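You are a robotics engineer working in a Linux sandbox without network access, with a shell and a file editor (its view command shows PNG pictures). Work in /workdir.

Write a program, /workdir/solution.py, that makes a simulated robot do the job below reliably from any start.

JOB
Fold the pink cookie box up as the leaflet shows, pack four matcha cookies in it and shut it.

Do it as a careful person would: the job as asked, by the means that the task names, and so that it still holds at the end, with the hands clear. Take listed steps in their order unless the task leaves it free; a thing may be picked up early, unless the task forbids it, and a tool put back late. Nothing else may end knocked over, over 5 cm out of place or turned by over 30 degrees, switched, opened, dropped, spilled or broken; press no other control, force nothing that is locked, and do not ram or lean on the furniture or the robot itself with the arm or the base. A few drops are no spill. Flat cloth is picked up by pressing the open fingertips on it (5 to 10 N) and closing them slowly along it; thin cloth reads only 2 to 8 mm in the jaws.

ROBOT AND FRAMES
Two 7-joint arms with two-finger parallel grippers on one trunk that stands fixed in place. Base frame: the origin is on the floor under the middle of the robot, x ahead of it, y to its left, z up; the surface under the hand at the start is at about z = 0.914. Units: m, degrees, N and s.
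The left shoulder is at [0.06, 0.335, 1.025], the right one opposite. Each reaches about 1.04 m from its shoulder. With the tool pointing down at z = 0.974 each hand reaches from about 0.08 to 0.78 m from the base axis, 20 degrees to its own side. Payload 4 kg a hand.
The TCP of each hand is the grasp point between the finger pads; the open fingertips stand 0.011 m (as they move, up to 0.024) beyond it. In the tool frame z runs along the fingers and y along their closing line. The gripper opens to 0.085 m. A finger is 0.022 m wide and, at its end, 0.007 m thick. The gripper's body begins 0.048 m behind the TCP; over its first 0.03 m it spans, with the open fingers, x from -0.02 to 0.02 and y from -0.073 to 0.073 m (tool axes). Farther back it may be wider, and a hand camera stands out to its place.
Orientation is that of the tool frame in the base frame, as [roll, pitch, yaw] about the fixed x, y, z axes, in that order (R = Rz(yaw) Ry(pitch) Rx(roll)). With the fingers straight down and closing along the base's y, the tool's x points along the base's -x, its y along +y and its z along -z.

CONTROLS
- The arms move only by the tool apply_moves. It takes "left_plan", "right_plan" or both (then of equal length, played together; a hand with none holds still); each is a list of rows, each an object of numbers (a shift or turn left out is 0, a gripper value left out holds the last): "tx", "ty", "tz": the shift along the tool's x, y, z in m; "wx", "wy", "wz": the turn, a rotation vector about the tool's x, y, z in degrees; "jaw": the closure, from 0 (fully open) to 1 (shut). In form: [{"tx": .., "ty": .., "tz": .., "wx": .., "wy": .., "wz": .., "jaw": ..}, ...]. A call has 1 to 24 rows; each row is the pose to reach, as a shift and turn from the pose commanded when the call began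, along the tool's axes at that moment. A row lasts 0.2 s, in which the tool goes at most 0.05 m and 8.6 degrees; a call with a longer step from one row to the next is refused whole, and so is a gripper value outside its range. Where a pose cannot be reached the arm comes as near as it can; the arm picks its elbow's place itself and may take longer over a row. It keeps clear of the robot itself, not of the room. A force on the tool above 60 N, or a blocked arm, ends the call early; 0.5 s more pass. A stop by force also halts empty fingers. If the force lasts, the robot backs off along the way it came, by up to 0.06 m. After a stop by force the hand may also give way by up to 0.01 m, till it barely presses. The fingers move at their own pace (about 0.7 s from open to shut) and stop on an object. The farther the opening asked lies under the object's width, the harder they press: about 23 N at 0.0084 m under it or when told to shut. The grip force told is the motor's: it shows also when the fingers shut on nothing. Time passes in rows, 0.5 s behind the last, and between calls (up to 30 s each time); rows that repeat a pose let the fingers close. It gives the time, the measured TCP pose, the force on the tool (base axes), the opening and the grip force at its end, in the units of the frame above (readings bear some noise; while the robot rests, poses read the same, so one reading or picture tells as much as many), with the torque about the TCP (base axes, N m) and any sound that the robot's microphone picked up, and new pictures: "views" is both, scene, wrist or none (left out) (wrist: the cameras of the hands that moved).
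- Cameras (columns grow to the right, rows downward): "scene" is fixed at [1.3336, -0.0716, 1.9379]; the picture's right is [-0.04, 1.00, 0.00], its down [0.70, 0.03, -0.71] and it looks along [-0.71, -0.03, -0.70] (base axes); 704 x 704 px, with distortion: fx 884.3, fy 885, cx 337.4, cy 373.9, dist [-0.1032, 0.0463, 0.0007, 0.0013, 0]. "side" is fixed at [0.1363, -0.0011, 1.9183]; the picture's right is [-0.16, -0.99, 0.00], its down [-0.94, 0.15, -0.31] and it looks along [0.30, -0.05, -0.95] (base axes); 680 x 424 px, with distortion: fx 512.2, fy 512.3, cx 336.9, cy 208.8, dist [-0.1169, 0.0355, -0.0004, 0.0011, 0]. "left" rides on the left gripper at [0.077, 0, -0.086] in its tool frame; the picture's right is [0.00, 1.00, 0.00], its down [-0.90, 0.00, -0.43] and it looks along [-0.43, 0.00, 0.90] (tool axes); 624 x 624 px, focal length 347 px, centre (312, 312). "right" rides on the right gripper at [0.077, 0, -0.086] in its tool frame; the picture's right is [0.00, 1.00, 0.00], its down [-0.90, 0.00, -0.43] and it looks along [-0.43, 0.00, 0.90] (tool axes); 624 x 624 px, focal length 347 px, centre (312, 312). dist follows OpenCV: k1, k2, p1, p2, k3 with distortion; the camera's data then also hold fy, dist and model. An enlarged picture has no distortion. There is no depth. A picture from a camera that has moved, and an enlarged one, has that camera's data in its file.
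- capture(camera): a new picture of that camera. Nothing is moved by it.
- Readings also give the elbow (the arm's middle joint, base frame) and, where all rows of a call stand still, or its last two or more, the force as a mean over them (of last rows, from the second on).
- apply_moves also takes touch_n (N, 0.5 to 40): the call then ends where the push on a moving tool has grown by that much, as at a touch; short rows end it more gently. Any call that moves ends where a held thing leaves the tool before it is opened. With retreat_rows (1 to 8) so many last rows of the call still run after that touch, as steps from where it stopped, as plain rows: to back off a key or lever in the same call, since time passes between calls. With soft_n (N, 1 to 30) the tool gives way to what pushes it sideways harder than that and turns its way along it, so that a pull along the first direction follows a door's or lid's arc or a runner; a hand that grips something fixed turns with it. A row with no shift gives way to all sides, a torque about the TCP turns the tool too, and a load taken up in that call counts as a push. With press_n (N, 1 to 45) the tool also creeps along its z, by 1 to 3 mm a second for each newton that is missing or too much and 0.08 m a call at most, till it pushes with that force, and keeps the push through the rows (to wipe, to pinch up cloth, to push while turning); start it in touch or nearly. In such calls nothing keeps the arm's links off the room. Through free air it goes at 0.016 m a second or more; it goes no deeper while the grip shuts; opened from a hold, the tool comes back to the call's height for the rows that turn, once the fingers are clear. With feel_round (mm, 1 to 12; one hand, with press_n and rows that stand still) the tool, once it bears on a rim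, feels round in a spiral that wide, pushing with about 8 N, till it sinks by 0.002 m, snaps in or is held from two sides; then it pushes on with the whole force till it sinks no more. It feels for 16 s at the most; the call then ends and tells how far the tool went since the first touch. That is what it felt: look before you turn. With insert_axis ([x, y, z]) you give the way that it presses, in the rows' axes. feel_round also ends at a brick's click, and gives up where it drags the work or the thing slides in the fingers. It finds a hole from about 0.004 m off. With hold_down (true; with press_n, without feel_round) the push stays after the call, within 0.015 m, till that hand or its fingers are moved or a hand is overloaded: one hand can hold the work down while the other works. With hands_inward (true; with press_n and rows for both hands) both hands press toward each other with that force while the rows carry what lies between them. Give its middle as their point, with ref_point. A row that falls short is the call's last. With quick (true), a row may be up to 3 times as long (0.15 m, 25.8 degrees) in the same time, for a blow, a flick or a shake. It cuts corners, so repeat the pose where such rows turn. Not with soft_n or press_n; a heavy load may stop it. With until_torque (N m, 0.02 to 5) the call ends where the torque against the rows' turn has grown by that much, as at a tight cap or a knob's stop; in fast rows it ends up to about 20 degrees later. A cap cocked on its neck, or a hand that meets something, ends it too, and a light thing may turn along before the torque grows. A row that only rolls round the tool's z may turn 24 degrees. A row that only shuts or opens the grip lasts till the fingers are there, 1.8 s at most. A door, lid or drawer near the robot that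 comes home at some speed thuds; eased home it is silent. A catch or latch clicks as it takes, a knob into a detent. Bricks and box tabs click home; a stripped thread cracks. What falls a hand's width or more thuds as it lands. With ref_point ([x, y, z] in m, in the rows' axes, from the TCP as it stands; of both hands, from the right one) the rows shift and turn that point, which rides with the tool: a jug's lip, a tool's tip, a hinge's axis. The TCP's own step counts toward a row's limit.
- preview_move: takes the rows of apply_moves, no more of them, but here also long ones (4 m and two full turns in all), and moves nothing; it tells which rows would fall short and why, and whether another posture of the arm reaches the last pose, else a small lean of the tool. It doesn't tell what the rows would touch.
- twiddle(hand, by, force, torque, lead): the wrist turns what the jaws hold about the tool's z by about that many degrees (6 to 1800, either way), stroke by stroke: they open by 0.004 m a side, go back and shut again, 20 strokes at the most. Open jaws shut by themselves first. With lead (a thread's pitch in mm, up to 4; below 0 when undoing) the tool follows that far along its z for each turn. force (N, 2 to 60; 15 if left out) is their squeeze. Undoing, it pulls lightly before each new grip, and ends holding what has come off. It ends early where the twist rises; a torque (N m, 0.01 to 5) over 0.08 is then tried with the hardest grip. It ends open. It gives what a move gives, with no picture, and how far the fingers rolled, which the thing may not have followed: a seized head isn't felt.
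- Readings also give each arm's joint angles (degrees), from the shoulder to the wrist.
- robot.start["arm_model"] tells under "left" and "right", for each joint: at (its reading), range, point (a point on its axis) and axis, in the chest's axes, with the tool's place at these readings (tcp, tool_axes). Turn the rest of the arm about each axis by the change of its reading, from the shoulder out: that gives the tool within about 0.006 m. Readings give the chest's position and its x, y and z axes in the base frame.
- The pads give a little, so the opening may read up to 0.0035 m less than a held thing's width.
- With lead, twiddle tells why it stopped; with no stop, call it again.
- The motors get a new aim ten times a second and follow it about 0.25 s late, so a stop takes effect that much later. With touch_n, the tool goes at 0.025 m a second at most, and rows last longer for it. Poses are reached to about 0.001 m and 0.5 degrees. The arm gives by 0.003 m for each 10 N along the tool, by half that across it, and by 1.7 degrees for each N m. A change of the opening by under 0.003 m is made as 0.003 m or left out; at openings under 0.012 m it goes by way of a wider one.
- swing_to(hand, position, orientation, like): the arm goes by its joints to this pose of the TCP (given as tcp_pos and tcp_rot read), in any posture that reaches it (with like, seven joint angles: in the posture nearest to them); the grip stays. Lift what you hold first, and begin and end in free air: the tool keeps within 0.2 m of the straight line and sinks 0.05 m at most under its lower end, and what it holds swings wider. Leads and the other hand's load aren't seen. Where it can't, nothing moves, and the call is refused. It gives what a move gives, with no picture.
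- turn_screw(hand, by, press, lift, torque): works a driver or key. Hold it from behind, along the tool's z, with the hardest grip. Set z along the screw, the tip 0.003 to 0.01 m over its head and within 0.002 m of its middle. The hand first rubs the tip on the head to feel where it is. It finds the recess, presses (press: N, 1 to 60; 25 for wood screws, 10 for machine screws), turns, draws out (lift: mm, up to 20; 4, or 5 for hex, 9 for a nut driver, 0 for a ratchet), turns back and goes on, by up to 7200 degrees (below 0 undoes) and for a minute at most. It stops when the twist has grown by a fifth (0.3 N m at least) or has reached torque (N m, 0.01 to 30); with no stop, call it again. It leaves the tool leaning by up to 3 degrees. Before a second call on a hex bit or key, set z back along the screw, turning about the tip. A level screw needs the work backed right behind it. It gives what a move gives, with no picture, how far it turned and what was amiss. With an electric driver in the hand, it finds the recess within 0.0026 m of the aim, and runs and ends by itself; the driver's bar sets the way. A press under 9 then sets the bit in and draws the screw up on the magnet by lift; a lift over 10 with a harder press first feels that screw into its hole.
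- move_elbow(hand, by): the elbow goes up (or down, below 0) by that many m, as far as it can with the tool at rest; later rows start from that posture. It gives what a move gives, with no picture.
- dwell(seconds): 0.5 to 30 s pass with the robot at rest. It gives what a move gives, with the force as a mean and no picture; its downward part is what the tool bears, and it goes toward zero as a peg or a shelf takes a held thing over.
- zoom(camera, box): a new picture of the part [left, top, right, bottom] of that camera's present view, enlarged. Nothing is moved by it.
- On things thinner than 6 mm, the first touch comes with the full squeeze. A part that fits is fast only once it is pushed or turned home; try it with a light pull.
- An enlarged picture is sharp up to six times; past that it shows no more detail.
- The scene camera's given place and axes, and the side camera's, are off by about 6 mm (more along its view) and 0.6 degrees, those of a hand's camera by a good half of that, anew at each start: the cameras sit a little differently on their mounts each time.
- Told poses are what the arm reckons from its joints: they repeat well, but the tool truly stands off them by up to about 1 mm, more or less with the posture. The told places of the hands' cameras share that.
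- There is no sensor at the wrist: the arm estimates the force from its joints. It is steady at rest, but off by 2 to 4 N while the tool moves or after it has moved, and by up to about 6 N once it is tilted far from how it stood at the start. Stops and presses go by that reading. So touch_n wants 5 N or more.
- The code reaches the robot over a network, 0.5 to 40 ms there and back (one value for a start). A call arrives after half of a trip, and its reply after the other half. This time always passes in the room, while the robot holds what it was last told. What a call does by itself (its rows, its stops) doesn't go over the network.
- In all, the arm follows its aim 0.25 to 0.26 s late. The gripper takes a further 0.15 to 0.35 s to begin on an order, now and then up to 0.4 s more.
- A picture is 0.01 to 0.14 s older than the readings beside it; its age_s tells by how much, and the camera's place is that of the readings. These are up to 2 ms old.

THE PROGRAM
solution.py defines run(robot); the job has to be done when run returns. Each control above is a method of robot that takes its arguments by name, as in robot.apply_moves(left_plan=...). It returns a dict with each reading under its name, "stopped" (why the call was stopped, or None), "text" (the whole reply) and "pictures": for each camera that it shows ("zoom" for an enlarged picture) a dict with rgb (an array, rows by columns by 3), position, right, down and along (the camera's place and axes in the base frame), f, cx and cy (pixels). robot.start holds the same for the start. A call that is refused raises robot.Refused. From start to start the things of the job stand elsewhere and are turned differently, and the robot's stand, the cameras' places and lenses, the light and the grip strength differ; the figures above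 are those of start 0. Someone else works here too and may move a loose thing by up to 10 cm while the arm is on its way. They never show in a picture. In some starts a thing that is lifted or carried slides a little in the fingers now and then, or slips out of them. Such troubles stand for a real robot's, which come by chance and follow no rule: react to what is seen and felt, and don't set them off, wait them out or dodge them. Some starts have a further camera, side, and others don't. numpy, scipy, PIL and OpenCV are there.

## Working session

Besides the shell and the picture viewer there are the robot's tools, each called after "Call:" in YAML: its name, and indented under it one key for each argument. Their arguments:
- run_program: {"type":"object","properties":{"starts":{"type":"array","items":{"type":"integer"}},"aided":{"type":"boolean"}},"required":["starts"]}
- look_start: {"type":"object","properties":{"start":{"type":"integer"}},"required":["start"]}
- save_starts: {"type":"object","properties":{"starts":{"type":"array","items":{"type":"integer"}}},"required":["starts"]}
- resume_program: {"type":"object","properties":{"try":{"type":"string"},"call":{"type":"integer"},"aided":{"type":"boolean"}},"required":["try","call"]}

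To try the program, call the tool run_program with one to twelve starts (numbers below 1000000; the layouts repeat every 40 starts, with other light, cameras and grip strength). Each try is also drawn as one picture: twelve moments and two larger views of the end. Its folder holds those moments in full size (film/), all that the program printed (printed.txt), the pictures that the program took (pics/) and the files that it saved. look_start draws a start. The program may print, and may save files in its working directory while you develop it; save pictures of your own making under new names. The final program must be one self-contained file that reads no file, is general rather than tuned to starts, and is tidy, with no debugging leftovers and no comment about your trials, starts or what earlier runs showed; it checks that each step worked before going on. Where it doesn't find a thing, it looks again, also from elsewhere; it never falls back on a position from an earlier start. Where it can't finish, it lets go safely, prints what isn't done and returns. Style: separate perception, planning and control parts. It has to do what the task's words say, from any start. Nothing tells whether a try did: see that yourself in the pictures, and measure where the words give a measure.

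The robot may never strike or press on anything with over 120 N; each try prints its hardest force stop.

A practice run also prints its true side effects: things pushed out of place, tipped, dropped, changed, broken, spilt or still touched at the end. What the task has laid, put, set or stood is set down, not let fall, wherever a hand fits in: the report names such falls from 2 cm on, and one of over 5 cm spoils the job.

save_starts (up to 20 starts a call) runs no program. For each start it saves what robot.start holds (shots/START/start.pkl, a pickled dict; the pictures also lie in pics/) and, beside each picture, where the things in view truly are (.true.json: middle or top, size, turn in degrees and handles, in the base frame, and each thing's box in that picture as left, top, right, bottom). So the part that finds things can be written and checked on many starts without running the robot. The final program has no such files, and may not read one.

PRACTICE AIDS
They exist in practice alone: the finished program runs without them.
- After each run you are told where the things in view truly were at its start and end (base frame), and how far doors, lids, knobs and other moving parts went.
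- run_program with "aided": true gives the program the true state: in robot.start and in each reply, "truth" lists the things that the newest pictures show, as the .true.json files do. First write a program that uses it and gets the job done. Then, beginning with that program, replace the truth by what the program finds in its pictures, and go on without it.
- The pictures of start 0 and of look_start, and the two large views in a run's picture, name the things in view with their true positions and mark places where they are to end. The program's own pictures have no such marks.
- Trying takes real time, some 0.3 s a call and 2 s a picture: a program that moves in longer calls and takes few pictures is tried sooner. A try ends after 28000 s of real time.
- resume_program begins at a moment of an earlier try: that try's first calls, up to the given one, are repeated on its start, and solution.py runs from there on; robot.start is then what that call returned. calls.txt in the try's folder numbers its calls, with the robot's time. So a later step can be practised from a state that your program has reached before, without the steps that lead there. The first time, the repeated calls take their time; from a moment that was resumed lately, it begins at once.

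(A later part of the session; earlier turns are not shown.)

```bash
cd /workdir && ls && wc -l src/*.py dev/*.py && cat src/a_model.py
```

```text
__pycache__
build.sh
dev
ed.py
ed2.py
geo.py
kin.py
last.sh
mk.sh
pics
rect.py
resume.py
runs
sh.py
shots
solution.py
src
start0
tools_sheet.py
tr.py
v
  246 src/a_model.py
   25 src/b_perception.py
  336 src/c_plan.py
  171 src/d_control.py
  512 src/e_job.py
   25 dev/extra.py
   57 dev/hooks.py
  282 dev/lib.py
  110 dev/mock.py
   23 dev/oracle.py
   11 dev/top.py
 1798 total
"""Fold the pink cookie box, pack four matcha cookies in it and shut it.

Lengths are in mm and angles in degrees. The box frame lies on the counter under the middle
of the box's base, with Y toward the front wall (the lid is at -Y) and Z up. The "near" panels
are at -X, the "far" ones at +X.

Parts: geometry and models, perception, planning, control, and the job that joins them.
"""
import re
from dataclasses import dataclass, field, replace
from typing import NamedTuple, Optional

import cv2
import numpy as np
from scipy.spatial.transform import Rotation

LEFT, RIGHT = "left", "right"
COUNTER_Z = 914.0


class JobError(Exception):
    """A step can't be done."""


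# ======================================================================================
# Geometry and models
# ======================================================================================

def sin(angle):
    return np.sin(np.radians(angle))


def cos(angle):
    return np.cos(np.radians(angle))


def turn(vector):
    """Rotation matrix of a rotation vector."""
    return cv2.Rodrigues(np.radians(np.asarray(vector, float)))[0]


def turn_vector(rotation):
    return Rotation.from_matrix(rotation).as_rotvec(degrees=True)


def frame(rotation=np.eye(3), origin=(0, 0, 0)):
    result = np.eye(4)
    result[:3, :3], result[:3, 3] = rotation, origin
    return result


def shift(x=0.0, y=0.0, z=0.0):
    return frame(origin=(x, y, z))


def turn_about(point, vector):
    rotation = turn(vector)
    return frame(rotation, np.asarray(point) - rotation @ point)


def inverse(pose):
    return frame(pose[:3, :3].T, -pose[:3, :3].T @ pose[:3, 3])


def apply(pose, points):
    return np.asarray(points, float) @ pose[:3, :3].T + pose[:3, 3]


def block(xs, ys, zs):
    """The corners of an axis-parallel block."""
    return np.array([(x, y, z) for x in xs for y in ys for z in zs], float)


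# ---- The box -------------------------------------------------------------------------

CARD = 3.0                  # thickness; the creases hinge at half of it
HALF_X, HALF_Y = 76.5, 81.6
WALL, LID, FLAP, WING = 50.0, 153.0, 38.5, 42.3
EAR_Y, WING_X = 78.3, 71.7
WALL_TOP, INNER_WALL = 6.6, 47.3
LID_Y = HALF_Y + WALL
FLAP_Y = LID_Y + LID
COOKIE_RADIUS, COOKIE_HEIGHT = 25.0, 18.0


class Panel(NamedTuple):
    parent: Optional[str]
    hinge: tuple            # a point of its crease on the flat blank
    outward: tuple          # the way it extends from there
    outline: list           # its corners on the flat blank, from one end of the crease to the other
    free_end: bool = True   # False where the outline's middle edge is another panel's crease

    @property
    def axis(self):
        """The axis that folds the panel up and inward."""
        return np.array([self.outward[1], -self.outward[0], 0.0])


def _panels():
    def strip(parent, y0, y1, half):
        corners = [(-half, y0), (-half, y1), (half, y1), (half, y0)]
        return Panel(parent, (0, y0), (0, np.sign(y0)), corners, free_end=False)

    def mirrored(half):
        return [(-x, y) for x, y in half] + half[::-1]

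    top_y = LID_Y + WALL_TOP
    end_y = top_y + INNER_WALL
    panels = {
        "base": Panel(None, (0, 0), (0, 1), mirrored([(HALF_X, -HALF_Y), (HALF_X, HALF_Y)])),
        "front wall": strip("base", HALF_Y, LID_Y, HALF_X),
        "wall top": strip("front wall", LID_Y, top_y, 72.5),
        "inner wall": Panel("wall top", (0, top_y), (0, 1), mirrored(
            [(70.5, top_y), (70.5, end_y), (58, end_y), (58, 189), (25, 189), (25, end_y)])),
        "back wall": strip("base", -HALF_Y, -LID_Y, HALF_X),
        "lid": strip("back wall", -LID_Y, -FLAP_Y, 72.5),
        "flap": Panel("lid", (0, -FLAP_Y), (0, -1), mirrored([(67, -FLAP_Y), (58, -FLAP_Y - FLAP)])),
    }
    ear = [(79.5, EAR_Y), (79.5, 136.5), (115, 136.5), (124.5, 118), (124.5, EAR_Y)]
    wing = [(WING_X, -140), (100, -155), (114, -185), (114, -262), (WING_X, -278)]
    side = [(HALF_X, -EAR_Y), (HALF_X + WALL, -EAR_Y), (HALF_X + WALL, EAR_Y), (HALF_X, EAR_Y)]
    for name, sx in (("near", -1), ("far", 1)):
        panels[f"{name} side"] = Panel("base", (sx * HALF_X, 0), (sx, 0), [(sx * x, y) for x, y in side])
        panels[f"{name} wing"] = Panel("lid", (sx * WING_X, 0), (sx, 0), [(sx * x, y) for x, y in wing])
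        for end, sy in (("front", 1), ("back", -1)):
            panels[f"{name} {end} ear"] = Panel(f"{name} side", (0, sy * EAR_Y), (0, sy),
                                                [(sx * x, sy * y) for x, y in ear])
    return panels


PANELS = _panels()          # parents come before their children


@dataclass(frozen=True)
class Box:
    """Where the box lies and how far each crease is folded."""
    x: float
    y: float
    yaw: float
    folds: dict = field(default_factory=dict)
    tipped: bool = False    # the lid is held flat, so that the back crease lifts the tray

    def __getitem__(self, panel):
        return self.folds.get(panel, 0.0)

    def folded(self, folds):
        return replace(self, folds={**self.folds, **folds})

    def moved(self, dx, dy, dyaw):
        return replace(self, x=self.x + dx, y=self.y + dy, yaw=self.yaw + dyaw)

    @property
    def frame(self):
        return frame(turn((0, 0, self.yaw)), (self.x, self.y, COUNTER_Z))

    def panel_frames(self):
        """For each panel, the motion from its place on the flat blank to its place in the box frame."""
        def crease(name):
            panel = PANELS[name]
            return turn_about((*panel.hinge, CARD / 2), panel.axis * self[name])

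        frames = {"base": inverse(crease("back wall")) if self.tipped else np.eye(4)}
        for name, panel in PANELS.items():
            if panel.parent:
                frames[name] = frames[panel.parent] @ crease(name)
        return frames

    def panel_corners(self):
        """The corners of each panel in the base frame."""
        return {name: apply(self.frame @ pose, [(x, y, CARD / 2) for x, y in PANELS[name].outline])
                for name, pose in self.panel_frames().items()}


# ---- The robot -----------------------------------------------------------------------

MAX_OPENING = 85.0
PAD_WIDTH, PAD_THICKNESS = 22.0, 7.0
FINGERS_DOWN = np.diag([-1.0, 1.0, -1.0])


def finger_length(opening):
    """How far the fingertips stand beyond the TCP; they swing on links as the jaws close."""
    return np.sqrt(57.5 ** 2 - (opening / 2 - 5.7) ** 2) - 33.4


def hand_blocks(opening):
    """Convex parts that enclose a gripper, in its tool frame; the camera is the last."""
    tip, half = finger_length(opening), opening / 2
    parts = []
    for side in (-1, 1):
        knuckle = block((-14, 14), (side * half, side * (half + 31)), (tip - 51,))
        parts.append(np.vstack([block((-11, 11), (side * half, side * (half + PAD_THICKNESS)), (tip,)), knuckle]))
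        parts.append(np.vstack([block((-20, 20), (side * half, side * (half + 31)), (tip - 42, tip - 51)),
                                block((-20, 20), (side * 8, side * 62), (-65, -90))]))
    return parts + [block((-38, 38), (-43, 43), (-48, -150)), block((0, 95), (-25, 25), (-86, -150))]


class ArmModel:
    """Kinematics of one arm, from the model that the robot gives of itself."""

    def __init__(self, start, hand):
        model = start["arm_model"][hand]
        chest = frame(np.array(start["chest axes"]).T, np.array(start["chest position"]) * 1000)
        self.reference = np.array(model["at"])
        self.limits = np.array(model["range"])
        self.points = apply(chest, np.array(model["point"]) * 1000)
        axes = np.array(model["axis"]) @ chest[:3, :3].T
        self.axes = axes / np.linalg.norm(axes, axis=1, keepdims=True)
        axes = Rotation.from_matrix(np.array(model["tool_axes"]).T).as_matrix()
        self.tool = chest @ frame(axes, np.array(model["tcp"]) * 1000)

    def forward(self, angles):
        """The tool's pose, and each joint's place and axis."""
        motion, points, axes = np.eye(4), [], []
        for point, axis, change in zip(self.points, self.axes, angles - self.reference):
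            points.append(apply(motion, point))
            axes.append(motion[:3, :3] @ axis)
            motion = motion @ turn_about(point, axis * change)
        return motion @ self.tool, np.array(points), np.array(axes)

    def posture(self, pose, swivel):
        """Elbow-up joint angles for a pose with the third joint at `swivel`, or None if out of reach."""
        toward = pose[:2, 3] - self.points[0, :2]
        heading = np.degrees(np.arctan2(toward[1], toward[0])) * self.axes[0, 2]
        angles = np.array([heading, 25.0, swivel, 80.0, 0.0, 75.0, 0.0])
        tool, _, axes = self.forward(angles)
        across = tool[:3, :3].T @ pose[:3, 0]
        angles[6] = np.degrees(np.arctan2(across[1], across[0])) * np.sign(axes[6] @ tool[:3, 2])
        free = [0, 1, 3, 4, 5, 6]
        for _ in range(40):
            tool, points, axes = self.forward(angles)
            error = np.r_[pose[:3, 3] - tool[:3, 3], turn_vector(pose[:3, :3] @ tool[:3, :3].T)]
            if np.abs(error).max() < 0.05:
                angles = (angles + 180) % 360 - 180
                inside = np.all((angles > self.limits[:, 0] + 3) & (angles < self.limits[:, 1] - 3))
                return angles if inside else None
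            jacobian = np.vstack([np.radians(np.cross(axes, tool[:3, 3] - points)).T, axes.T])
            change = np.linalg.lstsq(jacobian[:, free], error, rcond=1e-4)[0]
            angles[free] += change * min(1.0, 15 / np.abs(change).max())
        return None


    def reaches(self, pose):
        """Whether the pose can be taken with the elbow bent and the wrist clear of its stops."""
        angles = self.posture(pose, 0)
        return angles is not None and angles[3] > 28 and abs(angles[5]) < 108 and abs(angles[6]) < 160
```

```bash
cd /workdir && cat src/b_perception.py src/c_plan.py
```

```text
# ======================================================================================
# Perception
# ======================================================================================

class Counter(NamedTuple):
    """The free strip of the counter, from its near edge to the things that stand at the back."""
    edge: float
    back: float

    def room_behind(self, points):
        """How far points stay in front of the leaflet, which leans away."""
        return self.back + 0.2 * (points[:, 2] - COUNTER_Z) - points[:, 0]


class Eyes:
    def __init__(self, arms):
        self.arms = arms
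        self.cameras = list(arms.robot.start["pictures"])
        self.box = None
        self.counter = None
        self.cookies = []

    def forget_cookie(self, cookie):
        self.cookies = [other for other in self.cookies if other is not cookie]

# ======================================================================================
# Planning: hand poses and paths in the box frame, and where to put the box
# ======================================================================================

class Way(NamedTuple):
    pose: np.ndarray
    opening: float


def hand_pose(tip, yaw, lean=(0, 0), opening=0.0, contact=(0, 0)):
    """The tool pose that puts a point at the fingertips on `tip`.

    At yaw 0 the jaws close along Y and the camera is at -X. `lean` tilts the wrist toward X
    and Y. `contact` is the point's place in X and Y beside the middle of the fingertips.
    """
    tilt = turn((-lean[1], lean[0], 0))
    rotation = tilt @ turn((0, 0, yaw)) @ FINGERS_DOWN
    return frame(rotation, tip - tilt @ (*contact, 0) - rotation[:, 2] * finger_length(opening))


def backed_off(pose, distance):
    return pose @ shift(z=-distance)


def steps(start, end, size):
    return np.linspace(start, end, int(np.ceil(abs(end - start) / size)) + 1)


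def easiest(arm, box, paths):
    """The first of the paths that the arm reaches with a bent elbow, else the last."""
    for path in paths:
        if all(arm.reaches(box.frame @ pose) for pose in path[::4] + path[-1:]):
            break
    return path


def eased(arm, pose, pivot=None):
    """A pose in the base frame, tilted toward the shoulder as far as the arm needs to reach it."""
    pivot = apply(pose, (0, 0, 20)) if pivot is None else np.asarray(pivot)
    axis = np.cross((0, 0, 1), arm.points[0] - pivot)
    for angle in range(0, 45, 4):
        leaning = turn_about(pivot, axis / np.linalg.norm(axis) * angle) @ pose
        if arm.reaches(leaning):
            return leaning
    return pose


def view_pose(arm, x, y, height, yaw):
    """A pose from which the hand's camera looks past the fingers at a spot on the counter."""
    tip = (x + 45 * cos(yaw), y + 45 * sin(yaw), COUNTER_Z + height)
    return eased(arm, hand_pose(tip, yaw), (x, y, COUNTER_Z))


# Views of the flat blank: a spot beside its middle, a height and a yaw. They differ in yaw and
# height, so that they tell where each camera sits on its hand.
SURVEY = {RIGHT: ((0, -90, 220, -90), (0, -60, 130, -180), (0, -30, 220, -270)),
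          LEFT: ((0, 90, 220, 90), (0, 60, 130, 270), (0, 190, 240, 180))}


def parking(hand, box):
    """Where a hand waits, out of the other's way."""
    if hand == LEFT:
        return hand_pose((330, 430, COUNTER_Z + 150), 150)
    return hand_pose((340, min(-330, box.y - 230) if box else -330, COUNTER_Z + 230), -130)


class EdgeStroke(NamedTuple):
    """The side of the shut fingers picks a flat panel up by its edge and pushes it over."""
    panel: str
    length: float
    along: float            # the place along the crease where it is picked up
    drift: float            # how far the fingers wander along the crease, away from the other hand
    yaw: float
    hand: str = RIGHT
    force: float = 14.0     # on the edge; 0 for a row of panels, which curls and so sets the force itself
    ajar: float = 48.0      # how far it is picked up

    @property
    def outward(self):
        return np.array([*PANELS[self.panel].outward, 0.0])

    def _hinge(self, wander=0.0):
        return np.array([*PANELS[self.panel].hinge, 0.0]) + np.abs(PANELS[self.panel].axis) * (self.along + wander)

    def beside(self, reach, height, wander=0.0):
        """The fingers' side `reach` outside the crease, their tips at `height`."""
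        return hand_pose(self._hinge(wander) + self.outward * (reach + PAD_WIDTH / 2) + (0, 0, height), self.yaw)

    def outside(self, angle):
        """Clear of the panel's edge, and low enough to push it."""
        return self.beside(self.length * cos(angle) + 7, max(4.0, self.length * sin(angle) - 15))

    def lifting(self, angle, rock=0.0, twist=1.0):
        """The fingers at the edge of the rising panel.

        They rock on one corner, so that the other takes the edge up by friction. Twisting then
        hands the edge over to the low corner's side, where it can't slip off.
        """
        along = np.abs(PANELS[self.panel].axis)
        bite = 5.0 if self.force else np.interp(angle, (5, 30), (3.5, 9))
        pose = self.beside(self.length * cos(angle) - bite, self.length * sin(angle) - 1)
        corner = apply(pose, (0, 0, finger_length(0))) - self.outward * PAD_WIDTH / 2 - along * PAD_THICKNESS
        sense = np.cross(self.outward, along)[2]
        return (turn_about(corner, np.cross(along, (0, 0, 1)) * rock)
                @ turn_about(corner, (0, 0, 5 * sense * twist)) @ pose)

    def pushing(self, angle, overlap=11.0):
        overlap += np.interp(angle, (40, 80), (3, 0))
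        wander = self.drift * np.clip((angle - 50) / 50, 0, 1)
        bite = np.interp(angle, (15, 30, 60), (3, 6, 2)) - CARD / 2 * sin(angle)
        if angle < 90:      # the edge bears on the fingers' side; later their tips bear on the face
            return self.beside(self.length * cos(angle) - bite, max(0.0, self.length * sin(angle) - overlap), wander)
        radius = self.length - overlap
        return self.beside(radius * cos(angle) - bite, radius * sin(angle) + CARD / 2 * (1 - cos(angle)), wander)


EDGE_STROKES = {stroke.panel: stroke for stroke in (
    EdgeStroke("near side", WALL, -10, -35, -180), EdgeStroke("far side", WALL, -20, -25, -180),
    EdgeStroke("front wall", WALL + WALL_TOP + INNER_WALL, 0, 0, 270, LEFT, force=0.0, ajar=78.0),
    EdgeStroke("flap", FLAP, 0, 0, -270),
    EdgeStroke("near wing", WING, -243, 0, -180), EdgeStroke("far wing", WING, -243, 0, -180))}


def ear_pose(box, ear, angle, lean, gap=0.0):
    """The shut fingers against the outside of an ear that stands at `angle`."""
    side = PANELS[ear].parent
    sx, sy = PANELS[side].outward[0], PANELS[ear].outward[1]
    pose = box.folded({ear: angle}).panel_frames()[ear]
    up, normal = pose[:3, 0] * sx, pose[:3, 2]
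    spot = apply(pose, (sx * HALF_X, sy * (EAR_Y + 42), CARD / 2))
    tip = spot + up * (22 - spot[2] + max(0.0, 0.7 * (spot[2] - CARD / 2))) / up[2]
    finger = block((-PAD_WIDTH / 2, PAD_WIDTH / 2), (-PAD_THICKNESS, PAD_THICKNESS), (0, -28))
    depth = (finger @ hand_pose(tip, 180, (0, lean))[:3, :3].T @ normal).max() + CARD / 2 + gap
    level = normal * (1, 1, 0)
    return hand_pose(tip - level * depth / (level @ normal), 180, (0, lean))


PINCH_OPENING = 35.0


PINCH = hand_pose((-HALF_X - 0.5, 0, 14), -90)       # the fingers astride the near side


def tray_tip(angle):
    """The motion that tips the tray over its back crease."""
    return turn_about((0, -HALF_Y, CARD / 2), (angle, 0, 0))


def tray_push(angle, lean, gap=0.0):
    """The fingertips on the outside of the front wall, where they tip the tray by friction."""
    normal = tray_tip(angle)[:3, 1]
    corners = block((-PAD_WIDTH / 2, PAD_WIDTH / 2), (-PAD_THICKNESS, PAD_THICKNESS), (0,))
    stand_off = (corners @ hand_pose((0, 0, 0), 180, lean)[:3, :3].T @ normal).max()
    bite = np.interp(angle, (0, 90), (7, 4))
    return hand_pose(apply(tray_tip(angle), (0, HALF_Y + CARD / 2 + stand_off - bite + gap, 27)), 180, lean)


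def astride(inner, outer, opening=None):
    """Jaws that close along Y, with a fingertip on each of two points (y, z)."""
    span = np.subtract(outer, inner)
    opening = opening or np.hypot(*span)
    lean = max(0.0, np.degrees(np.arctan2(-span[1], span[0])))
    return Way(hand_pose((0, *inner), 180, (0, lean), opening, (0, -opening / 2)), opening)


def wall_lift(angle, opening):
    """The back of the inner finger under the front wall and the panels that it carries."""
    radial, normal = np.array([cos(angle), sin(angle)]), np.array([sin(angle), -cos(angle)])
    if angle < 70:
        spot = 107 * radial - 18 * np.array([sin(20), cos(20)])
    else:
        spot = 90 * radial
    y, z = spot + CARD / 2 * normal + (HALF_Y, CARD / 2)
    return hand_pose((0, y, z), 180, (0, 20), opening, (0, -opening / 2 - PAD_THICKNESS))


def wall_roll(angle):
    """The inner finger rolls the inner wall by `angle` from upright; the outer one backs the front wall."""
    top = min(96.0, max(angle / 2, angle - 14))
    crease = np.array([HALF_Y - WALL_TOP * sin(top), WALL + CARD / 2 + WALL_TOP * cos(top)])
    if angle > 156:         # the tabs drag on the base; the finger slides up the wall, which lifts them
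        crease = np.array([75.3, CARD - 52 * cos(angle)])
    radius = np.interp(angle, (100, 150, 160, 180), (33, 41, 41, 33))
    spot = crease + radius * np.array([-sin(angle), cos(angle)]) + CARD / 2 * np.array([cos(angle), sin(angle)])
    if angle < 100:
        return Way(hand_pose((0, *spot), 180, (0, 20), 55, (0, -55 / 2 - PAD_THICKNESS)), 55)
    return astride(spot, (HALF_Y + CARD / 2 + (angle < 175), min(33.0, spot[1])))


def wall_gather(gap):
    """Wide jaws over a front wall that is already curled; the outer finger stands it up."""
    return Way(hand_pose((0, HALF_Y + CARD / 2 + gap, 30), 180, (0, 40), 80, (0, 40)), 80)


def lid_point(back, lid, radius, outside=CARD / 2):
    """(y, z) of a point on the lid's outside, `radius` from its crease."""
    slope = back + lid
    return (np.array([-HALF_Y, CARD / 2]) + WALL * np.array([-cos(back), sin(back)])
            + radius * np.array([-cos(slope), sin(slope)]) - outside * np.array([sin(slope), cos(slope)]))


def lid_push(back, lid, radius=LID - 16, gap=0.0):
    """The shut fingers behind the lid, which they raise by its end and then push over."""
    if back + lid < 75:
        y, z = lid_point(back, lid, LID) + 16 * np.array([sin(25), -cos(25)])
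    else:
        y, z = lid_point(back, lid, radius)
    return hand_pose((0, y - gap, z), -270, (0, -25), contact=(0, PAD_WIDTH / 2))


STOP_OPENING = 70.0


def wall_stop(end, gap=0.0):
    """The open fingers just outside the front (+1) or back (-1) wall, so that the box can't slide."""
    spot = (0, end * (HALF_Y + CARD / 2 + 0.5 + gap), 32)
    return hand_pose(spot, 90, (0, 40 if end > 0 else -25), STOP_OPENING, (0, -end * PAD_WIDTH / 2))


def lid_tuck(lid, flap, radius=20.0, opening=None):
    """One fingertip on the lid and the other on the flap, `radius` under their crease."""
    slope = 90 - lid - flap
    on_flap = (lid_point(90, lid, LID, 0) + radius * np.array([cos(slope), sin(slope)])
               + CARD / 2 * np.array([-sin(slope), cos(slope)]))
    return astride(lid_point(90, lid, LID - 25), on_flap, opening=opening)


class Slot(NamedTuple):
    """A cookie's place. The jaws close along the diagonal, and the wrist leans away from the walls."""
    x: float
    y: float
    yaw: float
    lean: float             # toward the camera


SLOTS = (Slot(28, -31, 135, -11), Slot(-28, -31, 225, 11), Slot(28, 25, 225, -11), Slot(-28, 25, 135, 5))
COOKIE_OPENING, COOKIE_GRIP, COOKIE_RELEASE = 66.0, 47.0, 56.0


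def cookie_pose(foot, yaw, lean):
    """The fingers round the upper part of a cookie whose underside is centred on `foot`."""
    tip = np.add(foot, (0, 0, 7.5))
    return hand_pose(tip, yaw, (-lean * cos(yaw), -lean * sin(yaw)), 2 * COOKIE_RADIUS)


def distance_to_box(box, points):
    """How far points on the counter lie outside the box as it is seen from above."""
    hulls = [cv2.convexHull(corners[:, :2].astype(np.float32)) for corners in box.panel_corners().values()]
    return np.array([min(-cv2.pointPolygonTest(hull, (float(x), float(y)), True) for hull in hulls)
                     for x, y, *_ in points])


def choose_grasp(arm, cookie, lean, others, box, counter):
    """Yaw and lean of the reachable grasp on a cookie that leaves the most room round the hand."""
    def room(pose):
        parts = [apply(pose, part) for part in hand_blocks(COOKIE_OPENING)]
        tips, knuckles = np.vstack([part[:4] for part in parts[0:4:2]]), np.vstack(parts[0:4:2])
        whole = np.vstack(parts)
        gaps = [distance_to_box(box, knuckles).min(), counter.room_behind(whole).min()]
        gaps += [np.linalg.norm((tips - other)[:, :2], axis=1).min() - COOKIE_RADIUS for other in others]
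        return min(15.0, *gaps)

    options = []
    for more in (0, 8, 16):
        for yaw in range(30, 300, 15):
            pose = cookie_pose(cookie, yaw, lean + more * np.sign(lean))
            if arm.reaches(shift(z=25) @ pose):
                options.append((room(pose) - more / 2 - abs(yaw - 165) / 100, yaw, lean + more * np.sign(lean)))
    if not options:
        raise JobError("a cookie lies out of reach")
    return max(options)[1:]


def between(box, goal, share):
    return box.moved(share * (goal.x - box.x), share * (goal.y - box.y), share * (goal.yaw - box.yaw))


def plan_slide(box, counter, cookies, y, least_y, margin):
    """Places that take the box to where both hands reach all round it, without pushing a cookie.

    It ends at `y` or as near as leaves `margin` to the cookies, and room for the finger that
    picks up the front wall. Where no way is free, the freest is taken.
    """
    def gaps(place):
        return distance_to_box(place, cookies).min(initial=np.inf) - COOKIE_RADIUS

    def finger_gap(place):
        finger = (place.frame @ EDGE_STROKES["front wall"].outside(0))[:3, 3]
        distances = [np.linalg.norm((cookie - finger)[:2]) for cookie in cookies if place["front wall"] < 20]
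        return min(distances, default=np.inf) - COOKIE_RADIUS - 18

    best = None
    x = np.clip(480, counter.edge + 95, counter.edge + 150)
    for end in (replace(box, x=x, y=value, yaw=0.0) for value in steps(y, least_y, 10)):
        for route in ([end], [replace(box, y=min(end.y, box.y)), end]):
            passed = [between(a, b, share) for a, b in zip([box] + route, route) for share in (0.25, 0.5, 0.75, 1)]
            room = min(*map(gaps, passed), gaps(end) - margin, finger_gap(end))
            if room >= 0:
                return route
            if best is None or room > best[0] + 2:
                best = room, route
    return best[1]


def is_near(box, goal):
    return abs(box.yaw) < 5 and -7 < box.x - goal.x < 20 and -18 < box.y - goal.y < 6


def carried(box, local, actual):
    """The box, moved along with a hand that holds it at the pose `local` in its frame."""
    pose = actual @ inverse(local)
    return replace(box, x=pose[0, 3], y=pose[1, 3], yaw=np.degrees(np.arctan2(pose[1, 0], pose[0, 0])))


def sort_cookies(arm, box, cookies):
    """The free slots, and the cookies that are in none.

    Strays in the box come first, then the farthest: the first slot suits a wrist that leans far.
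    """
    def rank(cookie):
        return np.abs(apply(inverse(box.frame), cookie)).max() < HALF_Y, np.linalg.norm(cookie - arm.points[0])

    free, loose = list(SLOTS), []
    for cookie in sorted(cookies, key=rank, reverse=True):
        x, y, _ = apply(inverse(box.frame), cookie)
        taken = [slot for slot in free if np.hypot(x - slot.x, y - slot.y) < 12]
        if taken:
            free.remove(taken[0])
        else:
            loose.append(cookie)
    return free, loose


def is_shut(box):
    return box["back wall"] > 80 and box["back wall"] + box["lid"] > 175
```

```bash
cd /workdir && cat src/d_control.py
```

```text
# ======================================================================================
# Control
# ======================================================================================

FAST, STEADY, SLOW, CREEP = 40.0, 12.0, 6.0, 3.0      # mm a row
MAX_ROWS, MAX_TURN = 24, 8.0
SWIVEL = {LEFT: -3.0, RIGHT: 8.0}                      # both elbows keep toward the robot's left
YAW_MIDDLE = {LEFT: 160.0, RIGHT: -160.0}              # of the range of each wrist


def split_rotation(hand, rotation):
    """A tool's rotation as a tilt (a rotation vector) and a yaw within the wrist's range."""
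    axis = np.cross((0, 0, -1), rotation[:, 2])
    tilt = axis / (np.linalg.norm(axis) + 1e-12) * np.degrees(np.arccos(np.clip(-rotation[2, 2], -1, 1)))
    level = turn(-tilt) @ rotation @ FINGERS_DOWN
    yaw = np.degrees(np.arctan2(level[1, 0], level[0, 0]))
    return np.array([*tilt, (yaw - YAW_MIDDLE[hand] + 180) % 360 - 180 + YAW_MIDDLE[hand]])


def rows_between(hand, start, end, step):
    """Poses from after `start` up to `end`, each within a row's reach of the last."""
    a, b = (np.r_[pose[:3, 3], split_rotation(hand, pose[:3, :3])] for pose in (start, end))
    angle = np.linalg.norm(b[3:6] - a[3:6]) + abs(b[6] - a[6])
    count = max(1, int(np.ceil(max(np.linalg.norm(b[:3] - a[:3]) / step, angle / MAX_TURN))))
    return [frame(turn(v[3:6]) @ turn((0, 0, v[6])) @ FINGERS_DOWN, v[:3]) for v in np.linspace(a, b, count + 1)[1:]]


class Arms:
    """Moves the hands, one at a time, through poses in the base frame."""

    def __init__(self, robot):
        self.robot = robot
        self.reading = robot.start
        self.models = {hand: ArmModel(robot.start, hand) for hand in (LEFT, RIGHT)}
        self.aim = {hand: self.pose(hand) for hand in (LEFT, RIGHT)}
        self.heard = ""

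    # ---- Readings

    def pose(self, hand):
        rotation = Rotation.from_euler("xyz", self.reading[f"{hand}_tcp_rot"], degrees=True)
        return frame(rotation.as_matrix(), np.array(self.reading[f"{hand}_tcp_pos"]) * 1000)

    def opening(self, hand):
        return float(np.clip(self.reading[f"{hand}_opening"] * 1000, 0, MAX_OPENING))

    def holds(self, hand, width):
        return -1.7 < self.opening(hand) - width < 3

    def tip(self, hand):
        return apply(self.pose(hand), (0, 0, finger_length(self.opening(hand))))

    def force(self, hand):
        return np.array(self.reading[f"{hand}_force"])

    def angles(self, hand):
        return np.array(self.reading[f"{hand}_joint angles"])

    def outline(self):
        """Convex parts that enclose both arms and hands."""
        parts = []
        for hand, model in self.models.items():
            parts += [apply(self.pose(hand), part) for part in hand_blocks(self.opening(hand))]
            joints = model.forward(self.angles(hand))[1][[1, 3, 5, 6]]
            girth = block((-50, 50), (-50, 50), (-50, 50))
            parts += [np.vstack([a + girth, b + girth]) for a, b in zip(joints[:2], joints[1:3])]
            parts.append(apply(self.pose(hand), block((-47, 47), (-47, 47), (-150, -330))))
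        return parts

    def picture(self, camera):
        return self.robot.capture(camera=camera)["pictures"][camera]

    # ---- Moves

    def _note(self, reply):
        self.reading = reply
        self.heard += reply.get("heard") or ""

    def resync(self, hand):
        """Take the measured pose for the commanded one; true when nothing pushes on the hand."""
        self.aim[hand] = self.pose(hand)

    def _play(self, hand, poses, opening=None, **options):
        rows = []
        for pose in poses:
            change = inverse(self.aim[hand]) @ pose
            values = np.r_[change[:3, 3] / 1000, turn_vector(change[:3, :3])]
            rows.append(dict(zip(("tx", "ty", "tz", "wx", "wy", "wz"), values.tolist())))
            if opening is not None:
                rows[-1]["jaw"] = float(np.clip(1 - opening / MAX_OPENING, 0, 1))
        self._note(self.robot.apply_moves(**{f"{hand}_plan": rows}, **options))
        self.aim[hand] = poses[-1]

    def follow(self, hand, path, step=FAST, opening=None, pause=0, holding=None):
        """Go through the poses. Returns False if a held thing, `holding` wide, is lost on the way."""
        rows = []
        for start, end in zip([self.aim[hand]] + path, path):
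            rows += rows_between(hand, start, end, step)
        rows += rows[-1:] * pause
        setbacks = 0
        while rows:
            self._play(hand, rows[:MAX_ROWS], opening)
            if holding and not self.holds(hand, holding):
                self.resync(hand)
                return False
            stopped = self.reading["stopped"] or ""
            short = re.search(r"out of reach[^:]*: row (\d+)", self.reading["text"])
            if not stopped and not short:
                rows = rows[MAX_ROWS:]
                continue
            self.resync(hand)
            setbacks += 1
            if stopped and "left the tool" not in stopped or setbacks > 4:
                raise JobError(f"the {hand} hand can't go on ({stopped or 'out of reach'})")
            # Card that slid off a fingertip, or a corner cut short, is no reason to stop.
            row = short or re.search(r"row (\d+)", stopped)
            rest = rows[min(int(row.group(1)) if row else 0, len(rows) - 1):]
            if np.linalg.norm(rest[0][:3, 3] - self.aim[hand][:3, 3]) < 3 and len(rest) == 1 and short:
                break
            rows = rows_between(hand, self.aim[hand], rest[0], step) + rest[1:]
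        return True

    def grip(self, hand, opening):
        self.follow(hand, [self.aim[hand]], opening=opening, pause=4)

    def wait(self, seconds):
        self._note(self.robot.dwell(seconds=seconds))

    def press(self, hand, direction, force, path, hold_down=False):
        """Keep pushing along `direction` while going through the poses, one a row."""
        axis = self.aim[hand][:3, :3].T @ direction
        self._play(hand, path, press_n=force, insert_axis=axis.tolist(), hold_down=hold_down)
        self.resync(hand)

    def centre_wrist(self, hand):
        """Roll the tool till the last joint is in the middle of its range."""
        axis = self.models[hand].forward(self.angles(hand))[2][6] @ self.aim[hand][:3, :3]
        roll = -self.angles(hand)[6] * np.sign(axis[2])
        self._play(hand, [self.aim[hand] @ frame(turn((0, 0, a))) for a in np.linspace(0, roll, 12)[1:]], 0)

    def set_elbow(self, hand, swivel, slack):
        """Bring the elbow round, in free air, if it has wandered."""
        if abs(self.angles(hand)[2] - swivel) < slack:
            return
        angles = self.models[hand].posture(self.pose(hand), swivel)
        if angles is None:
            return
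        try:
            self._note(self.robot.swing_to(hand=hand, position=list(self.reading[f"{hand}_tcp_pos"]),
                                           orientation=list(self.reading[f"{hand}_tcp_rot"]), like=angles.tolist()))
        except self.robot.Refused:
            return
        self.resync(hand)

    def raised(self, hand, pose, height):
        return eased(self.models[hand], shift(z=max(0.0, height - pose[2, 3])) @ pose)

    def rise(self, hand, height, step=FAST):
        """Go straight up till the TCP is at `height`."""
        if height > self.aim[hand][2, 3] + 1:
            self.follow(hand, [self.raised(hand, self.aim[hand], height)], step)

    def travel(self, hand, goal, height, opening=None, swivel=None):
        """Go up till the TCP is at `height`, across, and down to a pose in free air."""
        self.rise(hand, height)
        self.set_elbow(hand, SWIVEL[hand], 20)
        path = [self.raised(hand, goal, level) for level in ([height, 0] if height > goal[2, 3] else [0])]
        self.follow(hand, path, opening=opening, pause=1)
        self.resync(hand)
        self.set_elbow(hand, SWIVEL[hand] if swivel is None else swivel, 12)
```

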